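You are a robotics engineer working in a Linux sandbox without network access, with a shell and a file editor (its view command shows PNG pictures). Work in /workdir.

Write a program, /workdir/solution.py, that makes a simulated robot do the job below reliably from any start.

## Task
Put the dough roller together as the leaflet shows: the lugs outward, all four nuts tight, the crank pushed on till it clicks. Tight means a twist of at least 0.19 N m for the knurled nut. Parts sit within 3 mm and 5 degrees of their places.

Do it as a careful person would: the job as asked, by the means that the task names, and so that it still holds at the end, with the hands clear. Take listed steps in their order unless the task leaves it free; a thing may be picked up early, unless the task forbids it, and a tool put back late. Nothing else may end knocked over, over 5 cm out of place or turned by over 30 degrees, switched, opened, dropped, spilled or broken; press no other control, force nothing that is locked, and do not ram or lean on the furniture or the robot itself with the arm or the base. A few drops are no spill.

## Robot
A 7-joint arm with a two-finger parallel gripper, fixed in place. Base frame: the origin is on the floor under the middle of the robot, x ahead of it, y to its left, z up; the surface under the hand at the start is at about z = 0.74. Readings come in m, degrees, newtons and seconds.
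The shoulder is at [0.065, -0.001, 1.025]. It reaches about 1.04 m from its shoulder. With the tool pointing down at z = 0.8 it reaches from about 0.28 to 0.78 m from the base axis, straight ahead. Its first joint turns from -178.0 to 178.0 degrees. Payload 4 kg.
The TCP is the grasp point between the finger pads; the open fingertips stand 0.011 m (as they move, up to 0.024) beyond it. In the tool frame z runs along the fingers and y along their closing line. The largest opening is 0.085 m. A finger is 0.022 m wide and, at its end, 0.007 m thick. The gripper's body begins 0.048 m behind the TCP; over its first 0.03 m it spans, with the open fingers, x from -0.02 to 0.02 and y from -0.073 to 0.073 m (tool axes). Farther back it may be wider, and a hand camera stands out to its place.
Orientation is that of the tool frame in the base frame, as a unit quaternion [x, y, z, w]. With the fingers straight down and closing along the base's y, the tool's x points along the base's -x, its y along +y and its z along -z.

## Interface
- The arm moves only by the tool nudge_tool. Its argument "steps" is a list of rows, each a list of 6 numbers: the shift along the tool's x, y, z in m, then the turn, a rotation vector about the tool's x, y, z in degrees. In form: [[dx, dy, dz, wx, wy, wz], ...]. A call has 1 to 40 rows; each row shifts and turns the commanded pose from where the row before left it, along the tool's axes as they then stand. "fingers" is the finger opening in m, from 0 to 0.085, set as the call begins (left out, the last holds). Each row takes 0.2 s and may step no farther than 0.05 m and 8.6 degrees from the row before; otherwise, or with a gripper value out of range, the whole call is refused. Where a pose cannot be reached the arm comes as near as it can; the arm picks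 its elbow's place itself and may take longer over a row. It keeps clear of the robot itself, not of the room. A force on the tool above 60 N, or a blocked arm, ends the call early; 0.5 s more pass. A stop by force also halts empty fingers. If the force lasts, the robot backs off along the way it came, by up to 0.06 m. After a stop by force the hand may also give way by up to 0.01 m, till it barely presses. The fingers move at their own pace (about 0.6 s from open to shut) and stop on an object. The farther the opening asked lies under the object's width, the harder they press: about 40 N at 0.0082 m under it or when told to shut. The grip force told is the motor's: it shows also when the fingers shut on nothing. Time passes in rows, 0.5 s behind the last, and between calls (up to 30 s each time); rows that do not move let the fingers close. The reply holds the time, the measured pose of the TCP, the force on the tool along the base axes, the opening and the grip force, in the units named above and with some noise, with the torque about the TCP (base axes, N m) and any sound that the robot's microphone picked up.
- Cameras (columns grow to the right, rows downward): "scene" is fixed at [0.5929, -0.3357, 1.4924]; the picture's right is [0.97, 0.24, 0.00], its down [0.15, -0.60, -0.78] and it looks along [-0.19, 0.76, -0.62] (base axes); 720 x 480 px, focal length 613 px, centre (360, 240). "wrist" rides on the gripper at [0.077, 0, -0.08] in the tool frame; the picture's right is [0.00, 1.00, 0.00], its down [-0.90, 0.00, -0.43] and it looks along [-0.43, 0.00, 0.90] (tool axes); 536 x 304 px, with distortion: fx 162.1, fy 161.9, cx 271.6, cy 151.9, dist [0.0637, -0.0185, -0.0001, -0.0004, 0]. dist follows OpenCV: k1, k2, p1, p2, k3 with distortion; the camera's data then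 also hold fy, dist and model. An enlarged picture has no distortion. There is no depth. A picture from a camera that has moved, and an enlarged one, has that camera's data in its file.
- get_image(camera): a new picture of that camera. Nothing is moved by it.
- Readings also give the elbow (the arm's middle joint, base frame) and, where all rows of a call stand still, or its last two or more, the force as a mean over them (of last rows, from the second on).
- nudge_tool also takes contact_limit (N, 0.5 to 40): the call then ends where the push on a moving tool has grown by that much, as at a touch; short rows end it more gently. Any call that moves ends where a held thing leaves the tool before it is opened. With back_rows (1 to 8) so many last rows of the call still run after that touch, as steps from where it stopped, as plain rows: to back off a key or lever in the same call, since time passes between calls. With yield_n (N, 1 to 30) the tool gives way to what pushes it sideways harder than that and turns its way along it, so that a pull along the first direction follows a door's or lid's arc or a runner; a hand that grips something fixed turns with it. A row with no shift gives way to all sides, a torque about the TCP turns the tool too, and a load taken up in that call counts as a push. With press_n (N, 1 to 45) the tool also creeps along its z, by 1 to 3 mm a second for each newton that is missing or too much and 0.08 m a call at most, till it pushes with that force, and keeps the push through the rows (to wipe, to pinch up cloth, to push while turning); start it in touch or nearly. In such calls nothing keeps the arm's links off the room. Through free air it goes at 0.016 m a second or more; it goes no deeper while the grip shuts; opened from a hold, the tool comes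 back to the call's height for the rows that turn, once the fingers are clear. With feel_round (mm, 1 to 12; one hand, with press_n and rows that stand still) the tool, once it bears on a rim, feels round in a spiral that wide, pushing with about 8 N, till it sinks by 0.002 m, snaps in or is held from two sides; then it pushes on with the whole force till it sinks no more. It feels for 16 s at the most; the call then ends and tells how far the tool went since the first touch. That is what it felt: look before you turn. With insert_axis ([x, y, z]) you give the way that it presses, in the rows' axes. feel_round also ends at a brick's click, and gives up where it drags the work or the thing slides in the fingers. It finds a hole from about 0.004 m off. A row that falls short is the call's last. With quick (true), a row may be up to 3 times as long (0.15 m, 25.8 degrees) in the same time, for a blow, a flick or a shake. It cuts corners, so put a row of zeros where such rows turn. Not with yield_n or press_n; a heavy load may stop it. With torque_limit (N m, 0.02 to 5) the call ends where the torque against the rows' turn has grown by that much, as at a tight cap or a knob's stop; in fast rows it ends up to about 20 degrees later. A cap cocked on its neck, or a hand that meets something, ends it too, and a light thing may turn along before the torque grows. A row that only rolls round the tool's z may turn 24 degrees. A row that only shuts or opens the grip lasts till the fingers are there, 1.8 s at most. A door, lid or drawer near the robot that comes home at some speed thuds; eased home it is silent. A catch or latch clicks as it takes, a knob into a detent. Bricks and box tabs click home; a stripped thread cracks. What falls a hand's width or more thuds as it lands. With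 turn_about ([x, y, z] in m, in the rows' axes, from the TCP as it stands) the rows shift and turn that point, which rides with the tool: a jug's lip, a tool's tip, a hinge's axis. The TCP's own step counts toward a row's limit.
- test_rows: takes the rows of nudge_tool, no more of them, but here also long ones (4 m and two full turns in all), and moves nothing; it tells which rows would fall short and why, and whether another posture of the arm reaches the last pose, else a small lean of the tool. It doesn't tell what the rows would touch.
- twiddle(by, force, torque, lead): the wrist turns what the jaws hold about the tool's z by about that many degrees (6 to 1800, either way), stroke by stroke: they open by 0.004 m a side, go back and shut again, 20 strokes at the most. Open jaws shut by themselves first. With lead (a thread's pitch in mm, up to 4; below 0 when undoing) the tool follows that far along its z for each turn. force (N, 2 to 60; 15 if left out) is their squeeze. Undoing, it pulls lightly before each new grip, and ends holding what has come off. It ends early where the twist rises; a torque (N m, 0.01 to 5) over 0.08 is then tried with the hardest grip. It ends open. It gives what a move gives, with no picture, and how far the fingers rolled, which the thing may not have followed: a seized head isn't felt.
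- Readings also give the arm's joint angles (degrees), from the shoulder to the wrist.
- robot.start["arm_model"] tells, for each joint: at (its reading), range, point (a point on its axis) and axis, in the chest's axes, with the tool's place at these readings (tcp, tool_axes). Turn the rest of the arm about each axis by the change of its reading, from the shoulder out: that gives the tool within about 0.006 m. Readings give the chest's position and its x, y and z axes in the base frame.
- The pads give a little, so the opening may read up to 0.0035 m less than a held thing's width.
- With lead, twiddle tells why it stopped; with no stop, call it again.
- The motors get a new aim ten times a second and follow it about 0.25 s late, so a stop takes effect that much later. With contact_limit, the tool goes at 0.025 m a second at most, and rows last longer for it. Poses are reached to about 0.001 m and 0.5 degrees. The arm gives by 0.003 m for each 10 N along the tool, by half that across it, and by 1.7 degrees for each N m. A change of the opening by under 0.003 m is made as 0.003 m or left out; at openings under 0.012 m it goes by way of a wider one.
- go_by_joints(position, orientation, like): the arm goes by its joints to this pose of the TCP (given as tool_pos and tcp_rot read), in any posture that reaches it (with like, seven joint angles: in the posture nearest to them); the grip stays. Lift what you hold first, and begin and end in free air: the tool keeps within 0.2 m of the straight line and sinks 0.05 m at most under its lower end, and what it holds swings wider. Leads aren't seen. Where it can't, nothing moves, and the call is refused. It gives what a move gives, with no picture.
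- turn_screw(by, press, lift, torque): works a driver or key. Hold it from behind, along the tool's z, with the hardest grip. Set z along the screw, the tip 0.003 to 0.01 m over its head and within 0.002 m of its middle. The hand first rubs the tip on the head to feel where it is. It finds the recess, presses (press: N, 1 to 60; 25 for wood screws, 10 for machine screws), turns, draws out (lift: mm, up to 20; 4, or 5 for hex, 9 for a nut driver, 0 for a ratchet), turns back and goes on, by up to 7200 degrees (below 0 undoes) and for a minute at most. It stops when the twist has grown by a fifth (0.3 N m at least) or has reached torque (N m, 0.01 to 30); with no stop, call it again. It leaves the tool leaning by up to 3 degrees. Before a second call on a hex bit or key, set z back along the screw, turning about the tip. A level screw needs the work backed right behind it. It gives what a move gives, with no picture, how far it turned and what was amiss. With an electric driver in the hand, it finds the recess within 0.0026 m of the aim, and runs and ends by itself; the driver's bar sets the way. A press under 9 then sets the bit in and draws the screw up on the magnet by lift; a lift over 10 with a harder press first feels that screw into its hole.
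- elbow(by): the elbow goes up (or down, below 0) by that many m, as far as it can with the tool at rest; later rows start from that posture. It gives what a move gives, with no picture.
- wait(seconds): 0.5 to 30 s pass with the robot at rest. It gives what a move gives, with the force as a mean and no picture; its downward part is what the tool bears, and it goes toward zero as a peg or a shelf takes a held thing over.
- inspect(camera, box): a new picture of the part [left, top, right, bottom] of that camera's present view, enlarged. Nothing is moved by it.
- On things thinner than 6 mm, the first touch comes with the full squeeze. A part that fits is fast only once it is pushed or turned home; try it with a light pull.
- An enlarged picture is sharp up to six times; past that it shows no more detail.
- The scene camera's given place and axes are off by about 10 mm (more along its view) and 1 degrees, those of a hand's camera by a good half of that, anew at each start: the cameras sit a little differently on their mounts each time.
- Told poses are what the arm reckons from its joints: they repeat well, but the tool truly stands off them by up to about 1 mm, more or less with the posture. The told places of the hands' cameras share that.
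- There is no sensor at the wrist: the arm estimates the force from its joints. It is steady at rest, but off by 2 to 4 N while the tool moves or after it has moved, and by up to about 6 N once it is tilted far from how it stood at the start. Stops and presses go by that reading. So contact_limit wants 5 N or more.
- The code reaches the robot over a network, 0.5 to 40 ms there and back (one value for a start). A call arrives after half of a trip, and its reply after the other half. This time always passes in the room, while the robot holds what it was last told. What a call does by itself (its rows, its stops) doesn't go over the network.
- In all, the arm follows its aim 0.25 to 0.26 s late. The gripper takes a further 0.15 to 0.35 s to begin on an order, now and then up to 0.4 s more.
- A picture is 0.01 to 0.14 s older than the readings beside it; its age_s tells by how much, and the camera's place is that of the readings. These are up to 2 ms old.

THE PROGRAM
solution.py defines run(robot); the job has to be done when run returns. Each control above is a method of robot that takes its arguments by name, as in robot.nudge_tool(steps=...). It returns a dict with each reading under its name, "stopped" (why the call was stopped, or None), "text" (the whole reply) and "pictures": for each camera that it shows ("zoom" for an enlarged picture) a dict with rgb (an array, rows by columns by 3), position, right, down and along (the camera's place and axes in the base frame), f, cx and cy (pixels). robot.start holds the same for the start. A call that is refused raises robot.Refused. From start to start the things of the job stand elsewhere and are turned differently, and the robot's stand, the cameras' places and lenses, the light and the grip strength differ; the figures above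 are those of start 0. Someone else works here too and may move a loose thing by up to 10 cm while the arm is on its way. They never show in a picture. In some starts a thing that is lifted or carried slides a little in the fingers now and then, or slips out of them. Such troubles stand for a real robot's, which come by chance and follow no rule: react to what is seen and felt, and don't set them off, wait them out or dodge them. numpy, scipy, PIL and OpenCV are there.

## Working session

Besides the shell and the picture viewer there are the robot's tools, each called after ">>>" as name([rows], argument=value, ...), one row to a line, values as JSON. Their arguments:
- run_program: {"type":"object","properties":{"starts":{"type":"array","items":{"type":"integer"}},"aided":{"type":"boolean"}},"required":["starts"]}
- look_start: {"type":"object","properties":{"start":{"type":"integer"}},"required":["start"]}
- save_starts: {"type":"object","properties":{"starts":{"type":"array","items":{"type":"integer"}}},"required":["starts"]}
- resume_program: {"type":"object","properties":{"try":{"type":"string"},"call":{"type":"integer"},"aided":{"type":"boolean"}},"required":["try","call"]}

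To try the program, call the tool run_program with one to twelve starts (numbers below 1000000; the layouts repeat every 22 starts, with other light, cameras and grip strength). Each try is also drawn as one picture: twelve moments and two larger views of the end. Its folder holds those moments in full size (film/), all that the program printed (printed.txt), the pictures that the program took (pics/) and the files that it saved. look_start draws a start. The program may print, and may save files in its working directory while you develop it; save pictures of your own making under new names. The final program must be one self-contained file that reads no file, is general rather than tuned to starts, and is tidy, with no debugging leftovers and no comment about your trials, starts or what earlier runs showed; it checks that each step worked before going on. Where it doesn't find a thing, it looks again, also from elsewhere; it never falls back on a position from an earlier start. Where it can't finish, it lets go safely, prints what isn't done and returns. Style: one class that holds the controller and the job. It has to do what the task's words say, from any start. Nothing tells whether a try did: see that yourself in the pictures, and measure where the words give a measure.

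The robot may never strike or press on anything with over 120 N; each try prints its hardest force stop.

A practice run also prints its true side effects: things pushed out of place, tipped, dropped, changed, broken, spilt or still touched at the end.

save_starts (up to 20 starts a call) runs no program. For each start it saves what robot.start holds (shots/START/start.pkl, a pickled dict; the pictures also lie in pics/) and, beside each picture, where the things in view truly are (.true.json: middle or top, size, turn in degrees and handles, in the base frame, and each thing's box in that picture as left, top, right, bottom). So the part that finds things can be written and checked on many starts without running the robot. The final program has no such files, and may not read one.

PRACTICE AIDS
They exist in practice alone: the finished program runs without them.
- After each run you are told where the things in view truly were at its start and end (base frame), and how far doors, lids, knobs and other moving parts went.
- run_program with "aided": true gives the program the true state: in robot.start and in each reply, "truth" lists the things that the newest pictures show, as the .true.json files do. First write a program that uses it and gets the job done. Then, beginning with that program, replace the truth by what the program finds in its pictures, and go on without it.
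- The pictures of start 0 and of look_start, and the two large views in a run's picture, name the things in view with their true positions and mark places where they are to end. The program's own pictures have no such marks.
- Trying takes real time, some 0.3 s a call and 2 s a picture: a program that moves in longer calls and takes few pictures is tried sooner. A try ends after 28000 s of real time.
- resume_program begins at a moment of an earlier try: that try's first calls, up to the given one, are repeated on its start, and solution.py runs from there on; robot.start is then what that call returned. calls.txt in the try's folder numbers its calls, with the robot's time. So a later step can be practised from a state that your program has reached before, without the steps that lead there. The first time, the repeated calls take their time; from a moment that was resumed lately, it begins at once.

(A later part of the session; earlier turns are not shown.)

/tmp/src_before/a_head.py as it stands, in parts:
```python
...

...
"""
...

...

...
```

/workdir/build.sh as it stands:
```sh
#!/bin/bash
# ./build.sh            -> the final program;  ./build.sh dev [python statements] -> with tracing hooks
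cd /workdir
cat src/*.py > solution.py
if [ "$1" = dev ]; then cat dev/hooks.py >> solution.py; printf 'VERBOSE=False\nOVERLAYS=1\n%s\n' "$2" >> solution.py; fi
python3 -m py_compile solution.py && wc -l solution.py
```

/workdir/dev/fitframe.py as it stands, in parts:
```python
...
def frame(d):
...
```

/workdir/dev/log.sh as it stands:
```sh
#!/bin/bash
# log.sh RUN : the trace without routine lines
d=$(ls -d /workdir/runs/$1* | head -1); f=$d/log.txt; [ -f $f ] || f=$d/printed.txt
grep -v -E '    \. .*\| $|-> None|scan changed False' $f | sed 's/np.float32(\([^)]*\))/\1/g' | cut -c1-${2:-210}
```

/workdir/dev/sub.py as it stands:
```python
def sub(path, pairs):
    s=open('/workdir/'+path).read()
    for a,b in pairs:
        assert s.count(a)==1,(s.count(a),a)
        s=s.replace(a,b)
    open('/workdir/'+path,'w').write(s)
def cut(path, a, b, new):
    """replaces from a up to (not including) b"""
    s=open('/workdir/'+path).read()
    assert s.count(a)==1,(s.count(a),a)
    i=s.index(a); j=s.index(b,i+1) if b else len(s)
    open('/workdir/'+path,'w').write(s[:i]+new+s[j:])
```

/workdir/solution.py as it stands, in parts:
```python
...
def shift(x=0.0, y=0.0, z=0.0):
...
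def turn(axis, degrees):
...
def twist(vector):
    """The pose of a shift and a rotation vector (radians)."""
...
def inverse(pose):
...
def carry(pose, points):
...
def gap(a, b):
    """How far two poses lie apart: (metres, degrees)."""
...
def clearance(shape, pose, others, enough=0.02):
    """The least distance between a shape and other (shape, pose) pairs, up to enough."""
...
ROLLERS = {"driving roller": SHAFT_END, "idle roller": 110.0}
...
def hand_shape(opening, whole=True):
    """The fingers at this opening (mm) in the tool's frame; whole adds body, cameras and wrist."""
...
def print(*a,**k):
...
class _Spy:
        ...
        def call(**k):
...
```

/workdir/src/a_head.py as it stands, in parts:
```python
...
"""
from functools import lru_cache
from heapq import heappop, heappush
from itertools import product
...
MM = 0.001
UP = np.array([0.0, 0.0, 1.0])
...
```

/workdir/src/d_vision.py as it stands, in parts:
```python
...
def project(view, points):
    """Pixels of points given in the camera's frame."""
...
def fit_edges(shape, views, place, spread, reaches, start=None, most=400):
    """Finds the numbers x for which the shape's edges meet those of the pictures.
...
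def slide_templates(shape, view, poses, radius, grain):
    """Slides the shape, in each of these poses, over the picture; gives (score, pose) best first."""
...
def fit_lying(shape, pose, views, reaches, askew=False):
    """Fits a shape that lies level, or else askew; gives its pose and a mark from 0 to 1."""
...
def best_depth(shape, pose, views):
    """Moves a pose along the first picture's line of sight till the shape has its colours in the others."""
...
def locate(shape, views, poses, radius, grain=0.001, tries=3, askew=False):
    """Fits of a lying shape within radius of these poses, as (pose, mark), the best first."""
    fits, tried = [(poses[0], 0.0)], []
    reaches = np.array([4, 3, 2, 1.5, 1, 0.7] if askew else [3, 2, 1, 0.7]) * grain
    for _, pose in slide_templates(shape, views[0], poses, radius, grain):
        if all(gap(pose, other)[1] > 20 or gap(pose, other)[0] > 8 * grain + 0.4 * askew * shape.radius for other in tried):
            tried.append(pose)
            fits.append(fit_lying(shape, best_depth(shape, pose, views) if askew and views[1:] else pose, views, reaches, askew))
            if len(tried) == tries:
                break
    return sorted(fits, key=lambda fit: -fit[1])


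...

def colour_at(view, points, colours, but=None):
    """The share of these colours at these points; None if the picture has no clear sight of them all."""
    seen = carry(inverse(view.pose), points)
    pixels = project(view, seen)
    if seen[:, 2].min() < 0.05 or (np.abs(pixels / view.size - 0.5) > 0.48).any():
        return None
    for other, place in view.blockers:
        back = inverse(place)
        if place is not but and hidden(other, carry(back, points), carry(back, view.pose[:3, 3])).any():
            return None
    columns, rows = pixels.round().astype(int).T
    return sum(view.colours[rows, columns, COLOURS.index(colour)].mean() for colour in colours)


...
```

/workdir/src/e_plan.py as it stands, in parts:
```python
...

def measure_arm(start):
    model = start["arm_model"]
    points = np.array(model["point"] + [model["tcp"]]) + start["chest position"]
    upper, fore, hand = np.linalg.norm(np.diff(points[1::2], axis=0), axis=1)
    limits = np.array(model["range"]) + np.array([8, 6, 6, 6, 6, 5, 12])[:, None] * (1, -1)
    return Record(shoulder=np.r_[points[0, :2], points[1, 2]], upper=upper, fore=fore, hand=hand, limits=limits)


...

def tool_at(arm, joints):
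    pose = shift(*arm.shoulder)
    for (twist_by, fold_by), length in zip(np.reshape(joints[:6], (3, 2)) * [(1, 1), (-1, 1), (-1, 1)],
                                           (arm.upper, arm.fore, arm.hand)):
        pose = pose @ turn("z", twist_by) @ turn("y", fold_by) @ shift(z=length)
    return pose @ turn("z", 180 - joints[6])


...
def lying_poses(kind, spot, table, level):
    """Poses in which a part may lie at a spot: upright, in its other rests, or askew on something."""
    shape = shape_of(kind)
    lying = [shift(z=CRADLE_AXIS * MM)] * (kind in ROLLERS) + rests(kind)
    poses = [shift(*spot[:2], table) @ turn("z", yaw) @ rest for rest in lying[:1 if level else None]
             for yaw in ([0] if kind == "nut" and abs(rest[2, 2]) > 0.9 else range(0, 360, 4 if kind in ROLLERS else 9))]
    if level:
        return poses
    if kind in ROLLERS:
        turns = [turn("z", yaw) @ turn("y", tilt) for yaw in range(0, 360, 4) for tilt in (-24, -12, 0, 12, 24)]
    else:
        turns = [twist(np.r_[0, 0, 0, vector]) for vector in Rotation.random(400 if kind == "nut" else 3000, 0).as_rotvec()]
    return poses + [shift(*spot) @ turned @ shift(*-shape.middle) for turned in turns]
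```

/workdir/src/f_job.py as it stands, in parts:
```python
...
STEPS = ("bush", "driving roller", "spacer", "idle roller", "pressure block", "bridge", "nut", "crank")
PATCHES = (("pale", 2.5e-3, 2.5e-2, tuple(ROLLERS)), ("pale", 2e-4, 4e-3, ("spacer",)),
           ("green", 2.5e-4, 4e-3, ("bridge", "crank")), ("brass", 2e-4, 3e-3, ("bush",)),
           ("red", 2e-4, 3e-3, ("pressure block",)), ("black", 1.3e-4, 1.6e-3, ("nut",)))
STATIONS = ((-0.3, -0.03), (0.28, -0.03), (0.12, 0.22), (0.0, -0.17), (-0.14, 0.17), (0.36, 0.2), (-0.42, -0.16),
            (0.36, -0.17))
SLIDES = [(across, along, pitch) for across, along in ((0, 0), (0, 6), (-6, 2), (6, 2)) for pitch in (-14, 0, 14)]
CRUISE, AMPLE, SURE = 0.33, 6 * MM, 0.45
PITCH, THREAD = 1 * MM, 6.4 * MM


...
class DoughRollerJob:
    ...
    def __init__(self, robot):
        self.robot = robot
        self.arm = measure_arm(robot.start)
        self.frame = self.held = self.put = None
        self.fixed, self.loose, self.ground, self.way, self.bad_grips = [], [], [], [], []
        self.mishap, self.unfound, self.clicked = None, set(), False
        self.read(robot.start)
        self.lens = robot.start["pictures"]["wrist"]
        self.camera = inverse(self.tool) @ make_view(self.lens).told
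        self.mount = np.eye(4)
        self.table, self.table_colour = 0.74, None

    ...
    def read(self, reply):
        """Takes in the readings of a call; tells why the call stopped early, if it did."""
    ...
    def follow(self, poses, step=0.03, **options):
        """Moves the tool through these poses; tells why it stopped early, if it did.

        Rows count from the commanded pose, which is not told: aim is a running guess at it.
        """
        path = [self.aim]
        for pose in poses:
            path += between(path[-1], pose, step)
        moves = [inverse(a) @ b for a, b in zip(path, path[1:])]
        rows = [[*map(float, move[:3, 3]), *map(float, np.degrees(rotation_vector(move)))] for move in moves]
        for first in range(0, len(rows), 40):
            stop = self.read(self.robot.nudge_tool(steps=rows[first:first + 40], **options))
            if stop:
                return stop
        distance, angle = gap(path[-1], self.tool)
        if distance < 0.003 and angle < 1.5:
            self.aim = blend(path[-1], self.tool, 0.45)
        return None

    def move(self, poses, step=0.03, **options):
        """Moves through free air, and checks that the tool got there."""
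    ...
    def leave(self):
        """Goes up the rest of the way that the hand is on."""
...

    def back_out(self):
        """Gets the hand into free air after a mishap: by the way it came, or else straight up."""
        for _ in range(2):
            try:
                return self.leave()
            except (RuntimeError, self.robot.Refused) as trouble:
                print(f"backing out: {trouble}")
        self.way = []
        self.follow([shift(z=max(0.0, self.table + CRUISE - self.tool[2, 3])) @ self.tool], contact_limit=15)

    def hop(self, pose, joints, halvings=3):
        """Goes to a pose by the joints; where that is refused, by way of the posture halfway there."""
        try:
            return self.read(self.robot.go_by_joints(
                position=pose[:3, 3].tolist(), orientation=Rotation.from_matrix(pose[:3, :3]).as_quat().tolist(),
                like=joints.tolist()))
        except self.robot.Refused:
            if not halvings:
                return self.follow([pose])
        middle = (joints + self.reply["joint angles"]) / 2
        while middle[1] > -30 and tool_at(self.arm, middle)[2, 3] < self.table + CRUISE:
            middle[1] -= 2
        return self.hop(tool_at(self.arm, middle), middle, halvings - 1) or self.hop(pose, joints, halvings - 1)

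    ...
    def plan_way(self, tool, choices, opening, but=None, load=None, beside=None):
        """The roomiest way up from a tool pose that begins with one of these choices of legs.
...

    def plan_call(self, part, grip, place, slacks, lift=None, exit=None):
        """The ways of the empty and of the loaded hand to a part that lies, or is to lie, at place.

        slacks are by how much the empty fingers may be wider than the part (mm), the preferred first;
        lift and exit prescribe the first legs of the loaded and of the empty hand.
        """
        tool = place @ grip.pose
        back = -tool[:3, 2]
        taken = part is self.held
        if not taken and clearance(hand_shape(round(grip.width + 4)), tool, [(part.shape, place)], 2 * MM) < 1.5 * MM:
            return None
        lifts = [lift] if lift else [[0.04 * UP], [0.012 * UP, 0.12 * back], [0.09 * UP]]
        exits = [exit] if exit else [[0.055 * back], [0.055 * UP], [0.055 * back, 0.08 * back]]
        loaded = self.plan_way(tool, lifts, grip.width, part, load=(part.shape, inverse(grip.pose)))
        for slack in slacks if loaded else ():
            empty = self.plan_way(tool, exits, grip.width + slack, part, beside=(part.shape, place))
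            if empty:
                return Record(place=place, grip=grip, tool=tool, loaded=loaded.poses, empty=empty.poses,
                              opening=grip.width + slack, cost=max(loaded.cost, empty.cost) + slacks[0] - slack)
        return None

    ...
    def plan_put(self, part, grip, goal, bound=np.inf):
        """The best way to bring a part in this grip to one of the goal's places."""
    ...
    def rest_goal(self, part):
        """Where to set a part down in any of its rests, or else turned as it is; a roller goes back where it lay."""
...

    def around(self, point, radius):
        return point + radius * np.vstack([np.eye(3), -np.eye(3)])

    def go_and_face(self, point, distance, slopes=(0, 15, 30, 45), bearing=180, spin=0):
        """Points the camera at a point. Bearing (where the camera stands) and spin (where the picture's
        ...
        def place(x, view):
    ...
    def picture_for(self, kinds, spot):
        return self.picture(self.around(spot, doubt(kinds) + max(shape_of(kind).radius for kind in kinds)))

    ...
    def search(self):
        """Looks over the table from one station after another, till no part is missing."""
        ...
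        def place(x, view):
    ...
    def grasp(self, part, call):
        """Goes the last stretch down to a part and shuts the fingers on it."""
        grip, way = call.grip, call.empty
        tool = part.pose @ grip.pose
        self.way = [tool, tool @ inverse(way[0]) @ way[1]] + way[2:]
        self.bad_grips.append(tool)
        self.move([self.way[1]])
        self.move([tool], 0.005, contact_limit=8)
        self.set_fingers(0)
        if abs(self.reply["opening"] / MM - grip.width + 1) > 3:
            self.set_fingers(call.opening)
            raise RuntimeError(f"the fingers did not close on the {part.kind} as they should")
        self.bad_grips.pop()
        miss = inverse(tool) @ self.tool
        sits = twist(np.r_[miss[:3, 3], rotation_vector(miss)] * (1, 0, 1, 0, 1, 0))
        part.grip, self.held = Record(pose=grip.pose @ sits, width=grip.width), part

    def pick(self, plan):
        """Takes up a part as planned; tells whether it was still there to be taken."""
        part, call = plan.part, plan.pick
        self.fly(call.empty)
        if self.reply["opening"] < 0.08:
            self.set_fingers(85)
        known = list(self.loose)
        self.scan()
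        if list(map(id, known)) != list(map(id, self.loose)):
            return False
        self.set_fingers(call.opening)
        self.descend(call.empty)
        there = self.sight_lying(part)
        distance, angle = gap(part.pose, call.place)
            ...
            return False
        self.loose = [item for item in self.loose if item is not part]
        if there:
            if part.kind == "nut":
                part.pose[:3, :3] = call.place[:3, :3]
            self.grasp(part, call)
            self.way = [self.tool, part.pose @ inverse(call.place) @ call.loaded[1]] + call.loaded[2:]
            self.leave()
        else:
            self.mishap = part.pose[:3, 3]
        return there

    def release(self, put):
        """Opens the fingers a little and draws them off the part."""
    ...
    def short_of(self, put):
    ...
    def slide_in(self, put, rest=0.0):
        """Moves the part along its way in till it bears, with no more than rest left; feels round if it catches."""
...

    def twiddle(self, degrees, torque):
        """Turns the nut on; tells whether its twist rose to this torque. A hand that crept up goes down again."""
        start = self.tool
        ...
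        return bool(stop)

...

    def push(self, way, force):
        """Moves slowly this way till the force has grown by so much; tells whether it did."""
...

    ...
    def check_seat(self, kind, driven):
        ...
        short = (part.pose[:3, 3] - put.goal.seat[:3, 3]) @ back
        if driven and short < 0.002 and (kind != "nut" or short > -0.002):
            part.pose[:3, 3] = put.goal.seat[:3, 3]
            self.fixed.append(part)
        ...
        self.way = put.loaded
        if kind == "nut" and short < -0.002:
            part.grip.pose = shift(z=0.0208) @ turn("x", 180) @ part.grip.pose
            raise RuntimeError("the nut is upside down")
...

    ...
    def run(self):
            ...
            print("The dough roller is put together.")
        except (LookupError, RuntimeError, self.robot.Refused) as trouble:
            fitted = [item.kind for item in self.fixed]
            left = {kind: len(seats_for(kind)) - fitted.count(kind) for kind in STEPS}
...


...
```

```bash
cd /workdir && seg(){ dev/log.sh $1 ${4:-250} | awk -F'[][|]' -v a=$2 -v b=$3 '$2+0>=a && $2+0<=b' | sed -E "s/nudge_tool /n/; s/twiddle 0 \{'by': ([0-9]+).0, 'force': 15.0, 'torque': ([0-9.]+), 'lead': 1.0\}/tw \1 \2/; s/ T \[[^]]*\]//"; }; seg 019_start6 345 425 200; echo; seg 019_start6 520 562 300; echo;  seg 019_start6 645 690 200
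```

```text
[349|113]    . n16 {} t 622.3 F [1.5, -0.3, 0.0] op 0.0 28.9 j [-8.0, 24.0, -2.0, 109.0, -3.0, 44.0, 37.0] | stopped in row 5: the held thing left the tool
[349|113] !! bridge: the bridge has left the fingers
[350|113] search ['bridge'] mishap [-422.0, -176.0, -0.0]
[354|114] scan 6 -> 6 missing ['bridge']
[371|120] recognise 3 ['bridge'] [-448.0, -166.0, 10.0] [[0.78, 0.78, 0.78]] -> ('bridge', '[-448.5, -165.7, 1.1] yaw -107.6 tilt 1.0', 'err [-1.1, -1.1, 1.2] yaw 117.6 vs -63.0 tilt 0') 5.1s
[371|120] searched; unfound set() [('leaflet', '[-303.1, 219.1, 0.0] yaw -16.3 tilt 0.0'), ('cradle', '[-337.0, 11.2, 0.4] yaw -4.5 tilt 0.1')]
[371|120] choose bridge seat w22 cost 18 at [-448.5, -165.7, 1.1] yaw -107.6 tilt 1.0 lean 5>-29 j4 115 j7 37 4.2s
[380|124] sight_lying True [0.9, 0.9] [-450.1, -165.4, 0.9] yaw -107.6 tilt 1.0 err [0.3, -0.2, 1.0] yaw 117.6 vs -63.0 tilt 0
[382|124]    . n12 {'contact_limit': 8.0} t 678.0 F [1.2, -0.9, 1.5] op 0.0343 0.3 j [-6.0, 37.0, -1.0, 115.0, -3.0, 24.0, 36.0] | stopped in row 12: touch
[382|124] !! bridge: the hand did not get where it was to go (stopped in row 12: the force on the tool changed by as much as was asked; the commanded pose now lies on the row's line, as far along as t
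[384|124] search ['bridge'] mishap False
[393|130] scan 6 -> 6 missing ['bridge']
[402|136] scan 6 -> 6 missing ['bridge']
[406|137] scan 6 -> 6 missing ['bridge']
[413|141] scan 6 -> 6 missing ['bridge']
[417|142] scan 6 -> 6 missing ['bridge']

[522|174] sight_lying True [0.64, 0.62] [-184.3, -149.1, 0.4] yaw 134.6 tilt 0.1 err [-0.4, -0.3, 0.6] yaw -0.2 vs -128.0 tilt 0
[528|175] sight_held share 0.55 0.55 160 moved [-0.3, -0.1, 0.2] 0.1 0.2s [-183.4, -151.7, 299.3] yaw 134.5 tilt 0.2 err [0.4, -0.2, 0.5] yaw -0.3 vs -128.0 tilt 0
[531|176] sight_held share 0.74 0.75 159 moved [-0.3, -0.0, 0.4] -0.0 0.2s [-96.9, -29.5, 184.9] yaw -150.0 tilt 0.3 err [-0.1, 0.3, 0.0] yaw 75.2 vs -47.0 tilt 0
[531|176] sight_frame share 0.79 43 x [-0.58, 0.28, 1.37, -0.38, -0.11, -0.01]
[533|176] settled [0.24, -0.23, -0.53] 0.24 lean 0>160 j4 89 j7 80
[533|176] short 17.47 off [0.24, -0.23, 17.47] F [0.1, 0.3, -0.5]
[534|176] short 3.97 off [-0.4, -0.0, 3.97] F [-0.6, -0.1, 3.0]
[535|176]    . tw 360 0.3 t 1118.1 F [-0.3, 0.0, 0.9] op 0.0383 0.1 j [-23.0, 31.0, 43.0, 92.0, -22.0, 66.0, -79.0] | fingers rolled: 360.0 / strokes: 3
[535|176] short 3.47 off [1.43, -0.57, 3.47] F [0.2, -0.2, 0.9]
[536|176]    . tw 360 0.3 t 1150.5 F [-1.5, -2.1, 0.9] op 0.0383 0.0 j [-23.0, 31.0, 42.0, 92.0, -22.0, 66.0, -80.0] | fingers rolled: 360.0 / strokes: 4
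[536|176] short 3.87 off [1.43, -0.57, 3.87] F [2.5, 0.4, 0.9]
[537|176]    . tw 360 0.3 t 1183.0 F [0.3, 0.0, 1.3] op 0.0383 0.0 j [-23.0, 30.0, 42.0, 92.0, -22.0, 65.0, -80.0] | fingers rolled: 360.0 / strokes: 4
[537|176] short 3.67 off [1.43, -0.71, 3.67] F [-0.2, 0.2, 1.3]
[538|176]    . tw 360 0.3 t 1215.8 F [-0.2, 0.8, -0.2] op 0.0383 0.1 j [-24.0, 30.0, 41.0, 93.0, -22.0, 64.0, -80.0] | fingers rolled: 360.0 / strokes: 4
[538|176] short 3.47 off [1.57, -1.0, 3.47] F [-0.4, -0.7, -0.2]
[539|176]    . tw 360 0.3 t 1249.7 F [0.2, -0.7, 0.0] op 0.0383 0.0 j [-22.0, 31.0, 44.0, 93.0, -23.0, 64.0, -79.0] | fingers rolled: 360.0 / strokes: 4
[539|176] short 2.97 off [1.36, -0.92, 2.97] F [0.4, 0.6, 0.0]
[540|176]    . tw 360 0.3 t 1282.5 F [1.0, -0.4, 0.7] op 0.0383 0.0 j [-22.0, 30.0, 43.0, 94.0, -22.0, 63.0, -79.0] | fingers rolled: 360.0 / strokes: 4
[540|176] short 2.57 off [0.94, -1.21, 2.57] F [-0.4, 1.0, 0.7]
[541|176]    . tw 360 0.3 t 1294.6 F [1.0, 0.7, 0.1] op 0.0383 0.2 j [-19.0, 31.0, 48.0, 94.0, -26.0, 64.0, -98.0] | fingers rolled: 11.0 / strokes: 2 / stopped: the twist at the wrist rose to the torque asked for
[541|176] short 2.87 off [1.29, -1.14, 2.87] F [-1.2, 0.2, 0.1]
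[542|176]    . tw 90 0.45 t 1320.1 F [0.5, -1.1, 1.1] op 0.0383 0.1 j [-5.0, 54.0, 92.0, 95.0, -56.0, 86.0, -175.0] | fingers rolled: 90.0 / strokes: 4
[542|176] short 3.67 off [0.3, -0.57, 3.67] F [0.4, 1.1, 1.1]
[543|176]    . tw 360 0.3 t 1358.3 F [0.4, -0.8, 0.8] op 0.0 29.3 j [-19.0, 30.0, 48.0, 94.0, -25.0, 64.0, -27.0] | fingers rolled: 0.0 / strokes: 2 / stopped: the grip shut on nothing
[543|176] !! nut: the nut could not be turned (the grip shut on nothing)
[549|177] sight_frame share 0.5 169 x [-0.73, -0.11, 1.17, -0.87, -0.14, -0.26]
[549|177] sight_seated nut [0.61, 0.62, 0.22, 0.21, 0.21] ([-0.29, -0.14, -1.54], 0.68, 'err [-0.5, 0.3, -1.5] yaw 75.2 vs -77.0 tilt 0')
[552|177] short -2.83 off [0.66, -0.07, -2.83] F [0.4, -0.3, 0.3]
[553|177]    . tw 360 0.3 t 1386.3 F [0.2, -1.0, 0.2] op 0.0383 0.0 j [-49.0, 28.0, 2.0, 90.0, -1.0, 63.0, 77.0] | fingers rolled: 1.0 / strokes: 2 / stopped: the twist at the wrist rose to the torque asked for
[553|177] short -2.93 off [0.44, 0.29, -2.93] F [0.6, 0.8, 0.2]
[554|177]    . tw 90 0.45 t 1402.8 F [1.3, -2.8, 1.3] op 0.0383 0.0 j [-36.0, 29.0, 22.0, 90.0, -11.0, 64.0, -4.0] | fingers rolled: 90.0 / strokes: 3
[554|177] short -2.93 off [1.51, 0.35, -2.93] F [1.1, 2.9, 1.3]
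[555|177]    . tw 360 0.3 t 1414.2 F [1.1, -1.2, 1.4] op 0.0383 0.1 j [-36.0, 29.0, 22.0, 90.0, -11.0, 64.0, -4.0] | fingers rolled: 0.0 / strokes: 2 / stopped: the twist at the wrist rose to the torque asked for
[555|177] short -2.83 off [1.58, 0.28, -2.83] F [0.1, 1.6, 1.4]
[556|177]    . tw 90 0.45 t 1430.9 F [0.2, 0.4, -0.5] op 0.0383 0.1 j [-23.0, 32.0, 43.0, 91.0, -22.0, 67.0, -83.0] | fingers rolled: 90.0 / strokes: 3
[556|177] short -2.63 off [1.29, -0.14, -2.63] F [-0.4, -0.1, -0.5]
[560|178] sight_frame share 0.61 108 x [0.49, 0.34, -0.19, 0.04, 0.02, -0.16]
[560|178] sight_seated nut [0.69, 0.71, 0.13, 0.19, 0.12] ([0.11, -0.14, -0.11], 0.87, 'err [-0.7, 0.0, -0.0] yaw 75.2 vs -79.0 tilt 0')
[560|178] == fitted nut clock 1434.2
[560|178] choose nut seat w26 cost 1 at [214.1, -25.0, -0.1] yaw 135.2 tilt 0.1 lean 0>-69 j4 73 j7 -8 0.7s

[646|197]    . n10 {'contact_limit': 6.0} t 2018.3 F [0.4, -0.4, 1.2] op 0.0241 35.7 j [-98.0, 39.0, 2.0, 114.0, -3.0, 17.0, 2.0] | stopped in row 10: touch
[648|197] set down crank [233.1, -226.8, 12.0] yaw 34.8 tilt 0.1 lean 10>-144 j4 114 j7 -1
[648|197] choose crank seat w24 cost 14 at [233.1, -226.8, 12.0] yaw 34.8 tilt 0.1 lean 5>34 j4 96 j7 -1 1.3s
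[655|199] sight_lying True [0.69, 0.69] [234.2, -226.9, 11.7] yaw 35.1 tilt 0.1 err [-0.5, -0.7, 0.1] yaw -99.7 vs -10.0 tilt 90
[657|199]    . n12 {'contact_limit': 8.0} t 2039.5 F [0.3, -0.7, 0.2] op 0.0363 0.0 j [-99.0, 44.0, 0.0, 95.0, -0.0, 46.0, 0.0] | stopped in row 12: touch
[657|199] !! crank: the hand did not get where it was to go (stopped in row 12: the force on the tool changed by as much as was asked; the commanded pose now lies on the row's line, as far along as th
[659|199] search ['crank'] mishap False
[669|206] scan 0 -> 0 missing ['crank']
[675|209] recognise 1 ('bridge', 'crank') [239.0, -207.0, 15.0] [[0.33, 0.32, 0.24], [0.65, 0.33, 0.26]] -> ('crank', '[233.9, -228.2, 11.6] yaw 35.2 tilt 0.1', 'err [-1.1, 0.5, 0.0] yaw -99.6 vs -10.
[676|210] scan 0 -> 1 missing []
[676|210] searched; unfound set() [('leaflet', '[-303.1, 219.1, 0.0] yaw -16.3 tilt 0.0'), ('cradle', '[-337.0, 11.2, 0.4] yaw -4.5 tilt 0.1')]
[676|210] choose crank seat w24 cost 14 at [233.9, -228.2, 11.6] yaw 35.2 tilt 0.1 lean 20>35 j4 77 j7 -0 0.6s
[682|212] sight_lying True [0.67, 0.67] [234.7, -226.8, 11.9] yaw 35.1 tilt 0.1 err [-0.7, -1.1, 0.4] yaw -99.7 vs -10.0 tilt 90
[688|213] sight_held share 0.71 0.71 355 moved [0.1, -0.1, -0.7] 0.7 0.2s [234.6, -227.2, 312.7] yaw 35.2 tilt 0.9 err [-0.6, -0.9, 0.7] yaw -99.6 vs -9.0 tilt 90
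```

```bash
cd /workdir && seg(){ dev/log.sh $1 ${4:-250} | awk -F'[][|]' -v a=$2 -v b=$3 '$2+0>=a && $2+0<=b' | sed -E "s/nudge_tool /n/; s/ T \[[^]]*\]//"; }; seg 019_start17 140 216 200 | grep -E "bedded|seated|short|choose"; cat dev/show.py; python3 dev/show.py 019_start17 2 o77 o79 o81 o82
```

```text
[155| 57] short 77.92 off [-0.48, -0.3, 77.92] F [-0.3, -0.3, -4.2]
[156| 57] short 0.12 off [-0.6, 0.5, 0.12] F [0.1, 1.0, -4.0]
[158| 58] bedded off [0.48, 0.72, -0.81]
[162| 59] sight_seated driving roller [0.6, 0.37, 0.37, 0.36, 0.18, 0.21, 0.19, 0.14] ([0.14, 0.46, -0.73], 0.55, 'err [0.2, 0.5, -0.5] yaw -45.0 vs 45.0 tilt 90')
[162| 59] choose spacer seat w15 cost 26 at [153.1, 241.5, 0.8] yaw -34.8 tilt 0.0 lean 20>-35 j4 36 j7 81 0.9s
[183| 64] short 69.81 off [0.28, -0.05, 69.81] F [1.1, 0.2, 1.3]
[184| 64] short 0.51 off [0.23, -0.16, 0.51] F [0.3, -0.4, 5.1]
[188| 65] sight_seated spacer [0.76, 0.76, 0.76, 0.76, 0.43, 0.43, 0.43, 0.43] ([0.03, 0.16, 0.64], 0.82, 'err [0.7, 0.6, -0.1] yaw 135.3 vs 135.0 tilt 0')
[188| 65] choose spacer STAGE w36 cost 35 at [170.6, -7.4, 0.5] yaw 156.4 tilt 0.0 lean 0>122 j4 93 j7 -99 3.1s
[208| 70] choose spacer seat w44 cost 4 at [342.7, -44.9, -0.0] yaw -35.0 tilt 0.0 lean 0>122 j4 85 j7 -1 0.2s
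import sys,glob; sys.path.insert(0,'/workdir/dev')
from lib import *
# show.py RUN cols item... ; item = oNNN (overlay) or pNNN (program picture number as printed)
d=glob.glob(f'/workdir/runs/{sys.argv[1]}*')[0]; ims=[]
P=sorted(glob.glob(d+'/pics/*.png'),key=lambda f:int(os.path.basename(f).split('_')[0]))
P=[f for f in P if not os.path.basename(f).startswith('000_')]
for it in sys.argv[3:]:
    z=1
    if '*' in it: it,z=it.split('*'); z=float(z)
    fs=sorted(glob.glob(f'{d}/o{int(it[1:]):03d}_*.jpg')) if it[0]=='o' else [P[int(it[1:])-1]] if it[0]=='p' else sorted(glob.glob(d+'/film/*'))[int(it[1:]):][:1]
    for f in fs:
        im=np.array(Image.open(f).convert('RGB'))
        if z!=1: im=cv2.resize(im,None,fx=z,fy=z,interpolation=cv2.INTER_CUBIC if z>1 else cv2.INTER_AREA)
        cv2.putText(im,os.path.basename(f)[:-4],(3,12),0,.4,(255,255,0),1); ims.append(im)
tile(ims,'/workdir/dev/m.png',int(sys.argv[2]))
```

View /workdir/dev/m.png

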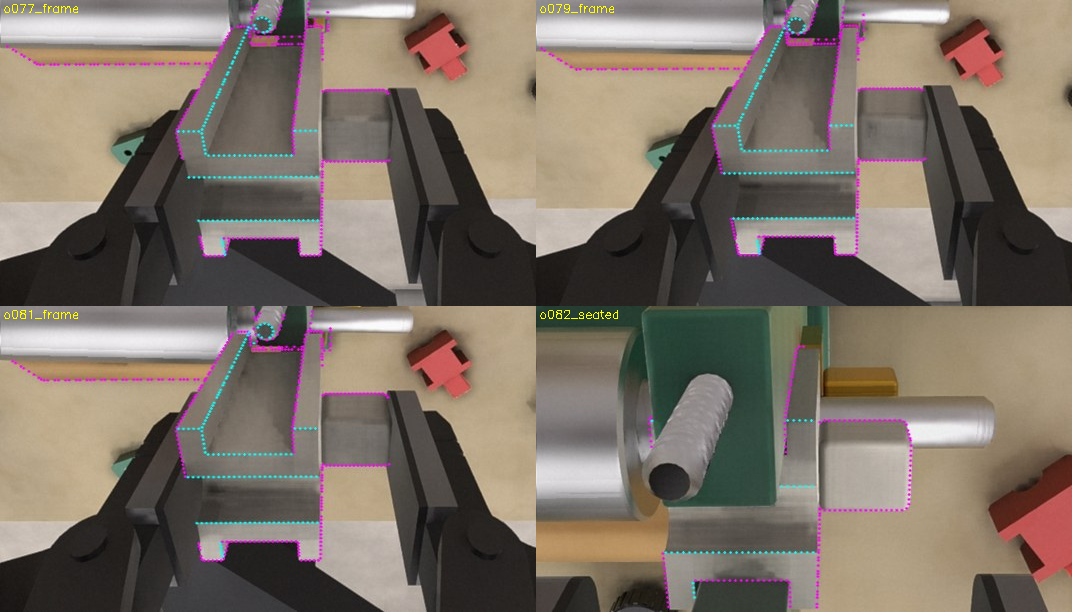

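```bash
cd /workdir && cat > /tmp/e2.py <<'EOF'
import sys; sys.path.insert(0,'/workdir/dev')
from sub import sub, cut
sub('src/a_head.py',[("from functools import lru_cache\n","import re\nfrom functools import lru_cache\n")])
cut('src/f_job.py','    def twiddle(self, degrees, torque):','    def push(self, way, force):','''    def twiddle(self, put, height, degrees, torque):
        """Turns on the nut that stands so high over its seat; tells whether it resisted as a tight one does."""
        if self.short_of(put) > height + 1.5 * MM:
            self.move([shift(*put.tool[:3, 3] + height * UP - self.tool[:3, 3]) @ self.tool], 0.003)
        stop = self.read(self.robot.twiddle(by=degrees, force=15, torque=torque, lead=PITCH / MM))
        self.way = [pose @ inverse(put.empty[0]) @ self.tool for pose in put.empty]
        slipped = re.search(r"at about ([\\d.]+) N m", stop or "")
        if stop and "torque asked" not in stop and not (slipped and float(slipped[1]) > 1.3 * TIGHT):
            raise RuntimeError(f"the nut could not be turned ({stop})")
        return bool(stop)

    def screw_down(self, put):
        """Sets the nut on its thread and turns it till it twice resists with well over the twist called tight."""
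        if self.short_of(put) > THREAD + 0.0015:
            self.slide_in(put, THREAD)
        self.held, stops, height = None, 0, self.short_of(put)
        for _ in range(16):
            if self.twiddle(put, height, 360, 1.6 * TIGHT):
                stops += 1 + self.twiddle(put, height, 90, 2.4 * TIGHT)
            if stops >= 2:
                return
            if self.short_of(put) < -0.004:
                break
            height = max(height - PITCH, -0.5 * MM)
        raise RuntimeError("the nut did not get tight")

''')
cut('src/f_job.py','    def back_out(self):','    def hop(self','''    def back_out(self):
        """Gets the hand into free air after a mishap: by the way it came, or else straight up."""
        for attempt in range(4):
            try:
                if attempt >= 2:
                    self.way, rise = [], max(0.0, self.table + CRUISE - self.tool[2, 3])
                    self.follow([shift(z=rise) @ self.tool], contact_limit=15)
                return self.leave()
            except (RuntimeError, self.robot.Refused) as trouble:
                print(f"backing out: {trouble}")

''')
sub('src/f_job.py',[
("PITCH, THREAD = 1 * MM, 6.4 * MM\n","PITCH, THREAD, TIGHT = 1 * MM, 6.4 * MM, 0.19\n"),
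("""        self.move([tool], 0.005, contact_limit=8)
""","""        if self.follow([tool], 0.005, contact_limit=8):
            self.move([tool], 0.002, contact_limit=8)
"""),
("""        self.loose = [item for item in self.loose if item is not part]
        if there:
            if part.kind == "nut":
                part.pose[:3, :3] = call.place[:3, :3]
            self.grasp(part, call)
            self.way = [self.tool, part.pose @ inverse(call.place) @ call.loaded[1]] + call.loaded[2:]
            self.leave()
        else:
            self.mishap = part.pose[:3, 3]
        return there
""","""        if there:
            if part.kind == "nut":
                part.pose[:3, :3] = call.place[:3, :3]
            self.grasp(part, call)
            self.way = [self.tool, part.pose @ inverse(call.place) @ call.loaded[1]] + call.loaded[2:]
        else:
            self.mishap = part.pose[:3, 3]
        self.loose = [item for item in self.loose if item is not part]
        self.leave()
        return there
"""),
("""        if driven and short < 0.002 and (kind != "nut" or short > -0.002):
""","""        upside_down = kind == "nut" and short < -0.003
        if driven and short < 0.002 and not upside_down:
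"""),
("""        if kind == "nut" and short < -0.002:
""","""        if upside_down:
"""),
("lift=None, exit=None):","lift=None, retreat=None):"),
("lift and exit prescribe","lift and retreat prescribe"),
("""        exits = [exit] if exit else [[0.055 * back], [0.055 * UP], [0.055 * back, 0.08 * back]]
""","""        retreats = [retreat] if retreat else [[0.055 * back], [0.055 * UP], [0.055 * back, 0.08 * back]]
"""),
("self.plan_way(tool, exits, grip","self.plan_way(tool, retreats, grip"),
("        except (LookupError, RuntimeError, self.robot.Refused) as trouble:\n","        except Exception as trouble:\n"),
])
EOF
python3 /tmp/e2.py && ./build.sh && awk 'length>120{print FILENAME": "FNR": "length": "$0}' src/*.py; python3 - <<'EOF'
import ast,re
src=open('/workdir/solution.py').read(); t=ast.parse(src)
names=[n.name for n in ast.walk(t) if isinstance(n,(ast.FunctionDef,ast.ClassDef))]
for n in t.body:
    if isinstance(n,ast.Assign):
        names+= [x.id for x in ast.walk(n.targets[0]) if isinstance(x,ast.Name)]
    if isinstance(n,(ast.Import,ast.ImportFrom)): names+=[a.asname or a.name for a in n.names]
print('used once:',[n for n in names if len(re.findall(r'\b'+n+r'\b',src))<2])
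attrs={n.attr for n in ast.walk(t) if isinstance(n,ast.Attribute) and isinstance(n.ctx,ast.Store)}|{k.arg for n in ast.walk(t) if isinstance(n,ast.Call) and getattr(n.func,'id','')=='Record' for k in n.keywords}
loads={n.attr for n in ast.walk(t) if isinstance(n,ast.Attribute) and isinstance(n.ctx,ast.Load)}
print('stored, never read:',attrs-loads)
for f in ast.walk(t):
    if isinstance(f,ast.FunctionDef):
        st={n.id for n in ast.walk(f) if isinstance(n,ast.Name) and isinstance(n.ctx,ast.Store)}|{a.arg for a in f.args.args}
        ld={n.id for n in ast.walk(f) if isinstance(n,ast.Name) and isinstance(n.ctx,ast.Load)}
        if st-ld-{'_'}: print(f.name,st-ld-{'_'})
EOF
```

```text
1806 solution.py
src/d_vision.py: 239: 121:         columns, rows = np.clip(project(view, carry(inverse(view.pose), points)), 0, view.size - 1).round().astype(int).T
src/d_vision.py: 249: 124:         if all(gap(pose, other)[1] > 20 or gap(pose, other)[0] > 8 * grain + 0.4 * askew * shape.radius for other in tried):
src/d_vision.py: 251: 129:             fits.append(fit_lying(shape, best_depth(shape, pose, views) if askew and views[1:] else pose, views, reaches, askew))
src/d_vision.py: 304: 121:             cv2.fillConvexPoly(mask, cv2.convexHull(np.clip(project(view, seen), -1e4, 1e4).round().astype(np.int32)), 1)
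src/d_vision.py: 334: 124:             if ray < 2.5 and view.bare[max(0, top - 20):top + high + 20, max(0, left - 20):left + wide + 20].mean() >= bare:
src/e_plan.py: 108: 133:                 if joints is not None and joints[3] > 15 and clearance(hand, moved @ tool, [(part.shape, part.pose)], MM) > 0.5 * MM:
src/e_plan.py: 208: 121:              for yaw in ([0] if kind == "nut" and abs(rest[2, 2]) > 0.9 else range(0, 360, 4 if kind in ROLLERS else 9))]
src/e_plan.py: 214: 124:         turns = [twist(np.r_[0, 0, 0, vector]) for vector in Rotation.random(400 if kind == "nut" else 3000, 0).as_rotvec()]
src/f_job.py: 275: 127:         costs = 60 * abs(np.linalg.norm(spots[:, :2] - self.arm.shoulder[:2], axis=1) - 0.5) + 400 * np.maximum(0, 0.05 - room)
src/f_job.py: 362: 126:             picture = self.robot.inspect(camera="wrist", box=np.r_[middle - half, middle + half].tolist())["pictures"]["zoom"]
src/f_job.py: 365: 124:         view.hand = (hand_shape(round(self.held.grip.width if self.held else self.reply["opening"] / MM), False), view.tool)
src/f_job.py: 451: 121:         """Enters the part of one of these kinds that the pictures show near a spot; with one picture, an upright one."""
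src/f_job.py: 581: 123:         near, wide = np.array([[0.001, 0.0001, 0.001, 0.0005, 0.02, 0.0005], [0.005, 0.0001, 0.005, 0.0005, 0.15, 0.0005]])
src/f_job.py: 600: 121:         x, _, _ = fit_edges(self.frame.shape, [view], place, [0.0007] * 3 + [0.001] * 3, np.array([2, 1, 0.6, 0.4]) * MM)
src/f_job.py: 619: 127:         spread = [0.002 if kind in ROLLERS else 0.0003, 0.0003, 0.0003, 0.1 if kind == "crank" else 0.005, 0.005, 0.005, 0.002]
src/f_job.py: 688: 121:         put = next(filter(None, (self.plan_put(part, part.grip, goal) for goal in goals + [self.rest_goal(part)])), None)
used once: ['__init__']
stored, never read: set()
around {'self'}
```

```bash
cd /workdir && cp solution.py /tmp/before_tidy.py && cat > /tmp/e3.py <<'EOF'
import sys; sys.path.insert(0,'/workdir/dev')
from sub import sub, cut
sub('src/d_vision.py',[
("""        columns, rows = np.clip(project(view, carry(inverse(view.pose), points)), 0, view.size - 1).round().astype(int).T
""","""        pixels = project(view, carry(inverse(view.pose), points))
        columns, rows = np.clip(pixels, 0, view.size - 1).round().astype(int).T
"""),
("""    for _, pose in slide_templates(shape, views[0], poses, radius, grain):
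        if all(gap(pose, other)[1] > 20 or gap(pose, other)[0] > 8 * grain + 0.4 * askew * shape.radius for other in tried):
            tried.append(pose)
            fits.append(fit_lying(shape, best_depth(shape, pose, views) if askew and views[1:] else pose, views, reaches, askew))
""","""    apart = 8 * grain + 0.4 * askew * shape.radius
    for _, pose in slide_templates(shape, views[0], poses, radius, grain):
        if all(gap(pose, other)[1] > 20 or gap(pose, other)[0] > apart for other in tried):
            tried.append(pose)
            guess = best_depth(shape, pose, views) if askew and views[1:] else pose
            fits.append(fit_lying(shape, guess, views, reaches, askew))
"""),
("""            cv2.fillConvexPoly(mask, cv2.convexHull(np.clip(project(view, seen), -1e4, 1e4).round().astype(np.int32)), 1)
""","""            pixels = np.clip(project(view, seen), -1e4, 1e4).round().astype(np.int32)
            cv2.fillConvexPoly(mask, cv2.convexHull(pixels), 1)
"""),
("""            if ray < 2.5 and view.bare[max(0, top - 20):top + high + 20, max(0, left - 20):left + wide + 20].mean() >= bare:
""","""            ground = view.bare[max(0, top - 20):top + high + 20, max(0, left - 20):left + wide + 20]
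            if ray < 2.5 and ground.mean() >= bare:
"""),
("""def colour_at(view, points, colours, but=None):""","""def around(point, radius):
    return point + radius * np.vstack([np.eye(3), -np.eye(3)])


def colour_at(view, points, colours, but=None):"""),
])
sub('src/e_plan.py',[
("""                if joints is not None and joints[3] > 15 and clearance(hand, moved @ tool, [(part.shape, part.pose)], MM) > 0.5 * MM:
""","""                if (joints is not None and joints[3] > 15
                        and clearance(hand, moved @ tool, [(part.shape, part.pose)], MM) > 0.5 * MM):
"""),
("""    poses = [shift(*spot[:2], table) @ turn("z", yaw) @ rest for rest in lying[:1 if level else None]
             for yaw in ([0] if kind == "nut" and abs(rest[2, 2]) > 0.9 else range(0, 360, 4 if kind in ROLLERS else 9))]
""","""    yaws = range(0, 360, 4 if kind in ROLLERS else 9)
    poses = [shift(*spot[:2], table) @ turn("z", yaw) @ rest for rest in lying[:1 if level else None]
             for yaw in ([0] if kind == "nut" and abs(rest[2, 2]) > 0.9 else yaws)]
"""),
("""        turns = [turn("z", yaw) @ turn("y", tilt) for yaw in range(0, 360, 4) for tilt in (-24, -12, 0, 12, 24)]
""","""        turns = [turn("z", yaw) @ turn("y", tilt) for yaw in yaws for tilt in (-24, -12, 0, 12, 24)]
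"""),
("""        turns = [twist(np.r_[0, 0, 0, vector]) for vector in Rotation.random(400 if kind == "nut" else 3000, 0).as_rotvec()]
""","""        vectors = Rotation.random(400 if kind == "nut" else 3000, 0).as_rotvec()
        turns = [twist(np.r_[0, 0, 0, vector]) for vector in vectors]
"""),
("""def measure_arm(start):
""","""def measure_arm(start):
    \"\"\"The arm's shoulder, its three lengths, and its joint limits less a margin.\"\"\"
"""),
("""def tool_at(arm, joints):
""","""def tool_at(arm, joints):
    \"\"\"The tool pose at these joint angles.\"\"\"
"""),
])
sub('src/f_job.py',[
("""        costs = 60 * abs(np.linalg.norm(spots[:, :2] - self.arm.shoulder[:2], axis=1) - 0.5) + 400 * np.maximum(0, 0.05 - room)
""","""        reach = np.linalg.norm(spots[:, :2] - self.arm.shoulder[:2], axis=1)
        costs = 60 * abs(reach - 0.5) + 400 * np.maximum(0, 0.05 - room)
"""),
("""            picture = self.robot.inspect(camera="wrist", box=np.r_[middle - half, middle + half].tolist())["pictures"]["zoom"]
""","""            window = np.r_[middle - half, middle + half].tolist()
            picture = self.robot.inspect(camera="wrist", box=window)["pictures"]["zoom"]
"""),
("""        view.hand = (hand_shape(round(self.held.grip.width if self.held else self.reply["opening"] / MM), False), view.tool)
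""","""        opening = self.held.grip.width if self.held else self.reply["opening"] / MM
        view.hand = (hand_shape(round(opening), False), view.tool)
"""),
("""Enters the part of one of these kinds that the pictures show near a spot; with one picture, an upright one.""",
 """Enters the part of one of these kinds that the pictures show near a spot; with one picture, if upright."""),
("""        near, wide = np.array([[0.001, 0.0001, 0.001, 0.0005, 0.02, 0.0005], [0.005, 0.0001, 0.005, 0.0005, 0.15, 0.0005]])
""","""        near = [0.001, 0.0001, 0.001, 0.0005, 0.02, 0.0005]
        wide = [0.005, 0.0001, 0.005, 0.0005, 0.15, 0.0005]
"""),
("""        x, _, _ = fit_edges(self.frame.shape, [view], place, [0.0007] * 3 + [0.001] * 3, np.array([2, 1, 0.6, 0.4]) * MM)
""","""        spread = [0.0007] * 3 + [0.001] * 3
        x, _, _ = fit_edges(self.frame.shape, [view], place, spread, np.array([2, 1, 0.6, 0.4]) * MM)
"""),
("""        spread = [0.002 if kind in ROLLERS else 0.0003, 0.0003, 0.0003, 0.1 if kind == "crank" else 0.005, 0.005, 0.005, 0.002]
""","""        play, swing = 0.002 if kind in ROLLERS else 0.0003, 0.1 if kind == "crank" else 0.005
        spread = [play, 0.0003, 0.0003, swing, 0.005, 0.005, 0.002]
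"""),
("""        put = next(filter(None, (self.plan_put(part, part.grip, goal) for goal in goals + [self.rest_goal(part)])), None)
""","""        goals = goals + [self.rest_goal(part)]
        put = next(filter(None, (self.plan_put(part, part.grip, goal) for goal in goals)), None)
"""),
("""    def around(self, point, radius):
        return point + radius * np.vstack([np.eye(3), -np.eye(3)])

""",""),
("""PATCHES = (("pale", 2.5e-3""","""# Patches of colour that may be parts: colour, least and most area, kinds.
PATCHES = (("pale", 2.5e-3"""),
("""STATIONS = ((-0.3""","""# Spots to look at in a search, in the frame's axes.
STATIONS = ((-0.3"""),
("""SLIDES = [(across""","""# Ways in which a part may have slid in the fingers (mm, mm, degrees).
SLIDES = [(across"""),
("""CRUISE, AMPLE, SURE = 0.33, 6 * MM, 0.45
PITCH, THREAD, TIGHT = 1 * MM, 6.4 * MM, 0.19
""","""CRUISE = 0.33  # the height over the table at which the hand travels
AMPLE = 6 * MM  # room enough round the hand
SURE = 0.45  # the least mark of a fit that counts as a part
PITCH, THREAD = 1 * MM, 6.4 * MM  # a nut's travel for each turn, and in all
TIGHT = 0.19  # N m
"""),
("""        self.frame = self.held = self.put = None
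        self.fixed, self.loose, self.ground, self.way, self.bad_grips = [], [], [], [], []
        self.mishap, self.unfound, self.clicked = None, set(), False
""","""        self.frame, self.fixed, self.loose, self.held = None, [], [], None
        self.ground = []  # spots where the table is known to be
        self.way = []  # the tool poses by which the hand gets back up into free air
        self.put = None  # the plan for the seat last aimed at
        self.mishap = None  # where a part was lost
        self.bad_grips, self.unfound, self.clicked = [], set(), False
"""),
])
s=open('/workdir/src/f_job.py').read().replace('self.around(','around('); open('/workdir/src/f_job.py','w').write(s)
EOF
python3 /tmp/e3.py && ./build.sh && awk 'length>120{print FILENAME": "FNR": "length": "$0}' src/*.py; grep -n "around" solution.py dev/hooks.py | head -20; grep -n -i -E "start [0-9]|trial|debug|earlier run|open\(|pickle|truth" solution.py; timeout 200 python3 dev/t_plan.py 3 nut crank bush | cut -c1-150
```

```text
1833 solution.py
solution.py:618:def around(point, radius):
solution.py:1398:        return self.picture(around(spot, doubt(kinds) + max(shape_of(kind).radius for kind in kinds)))
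solution.py:1420:            view = self.picture(around(middle, 0.17))
solution.py:1538:        view = self.sight_held(around(mouth, 0.035))
solution.py:1546:        view = self.picture(np.vstack([corners, around(corners.mean(0) + 0.005 * back, 0.045)]))
== start 3
  bush            seat  w15 cost 30 | pick r0.39 lean 10->-90 j4 131 j7 63 c0 | put lean 10->180 j4 71 j7 -127 c6 | 3.3s
  bush            STAGE w44 cost 30 | pick r0.47 lean 0->-7 j4 99 j7 -93 c0 | put lean 0->-145 j4 94 j7 79 c26 | 2.4s
  bush            seat  w15 cost 23 | pick r0.51 lean 10->-55 j4 110 j7 -20 c0 | put lean 10->0 j4 93 j7 103 c5 | 1.1s
  nut             seat  w26 cost 0 | pick r0.38 lean 0->131 j4 118 j7 -1 c0 | put lean 0->-165 j4 66 j7 81 c0 | 0.9s
  nut             seat  w26 cost 0 | pick r0.44 lean 0->85 j4 107 j7 6 c0 | put lean 0->-165 j4 79 j7 78 c0 | 0.7s
  nut             seat  w26 cost 1 | pick r0.40 lean 0->171 j4 115 j7 -4 c0 | put lean 0->-90 j4 91 j7 85 c0 | 0.5s
  nut             seat  w26 cost 2 | pick r0.31 lean 0->176 j4 132 j7 -3 c0 | put lean 0->-90 j4 79 j7 85 c1 | 0.3s
  crank           seat  w24 cost 16 | pick r0.56 lean 5->-12 j4 81 j7 -85 c0 | put lean 5->0 j4 93 j7 -83 c13 | 1.8s
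```

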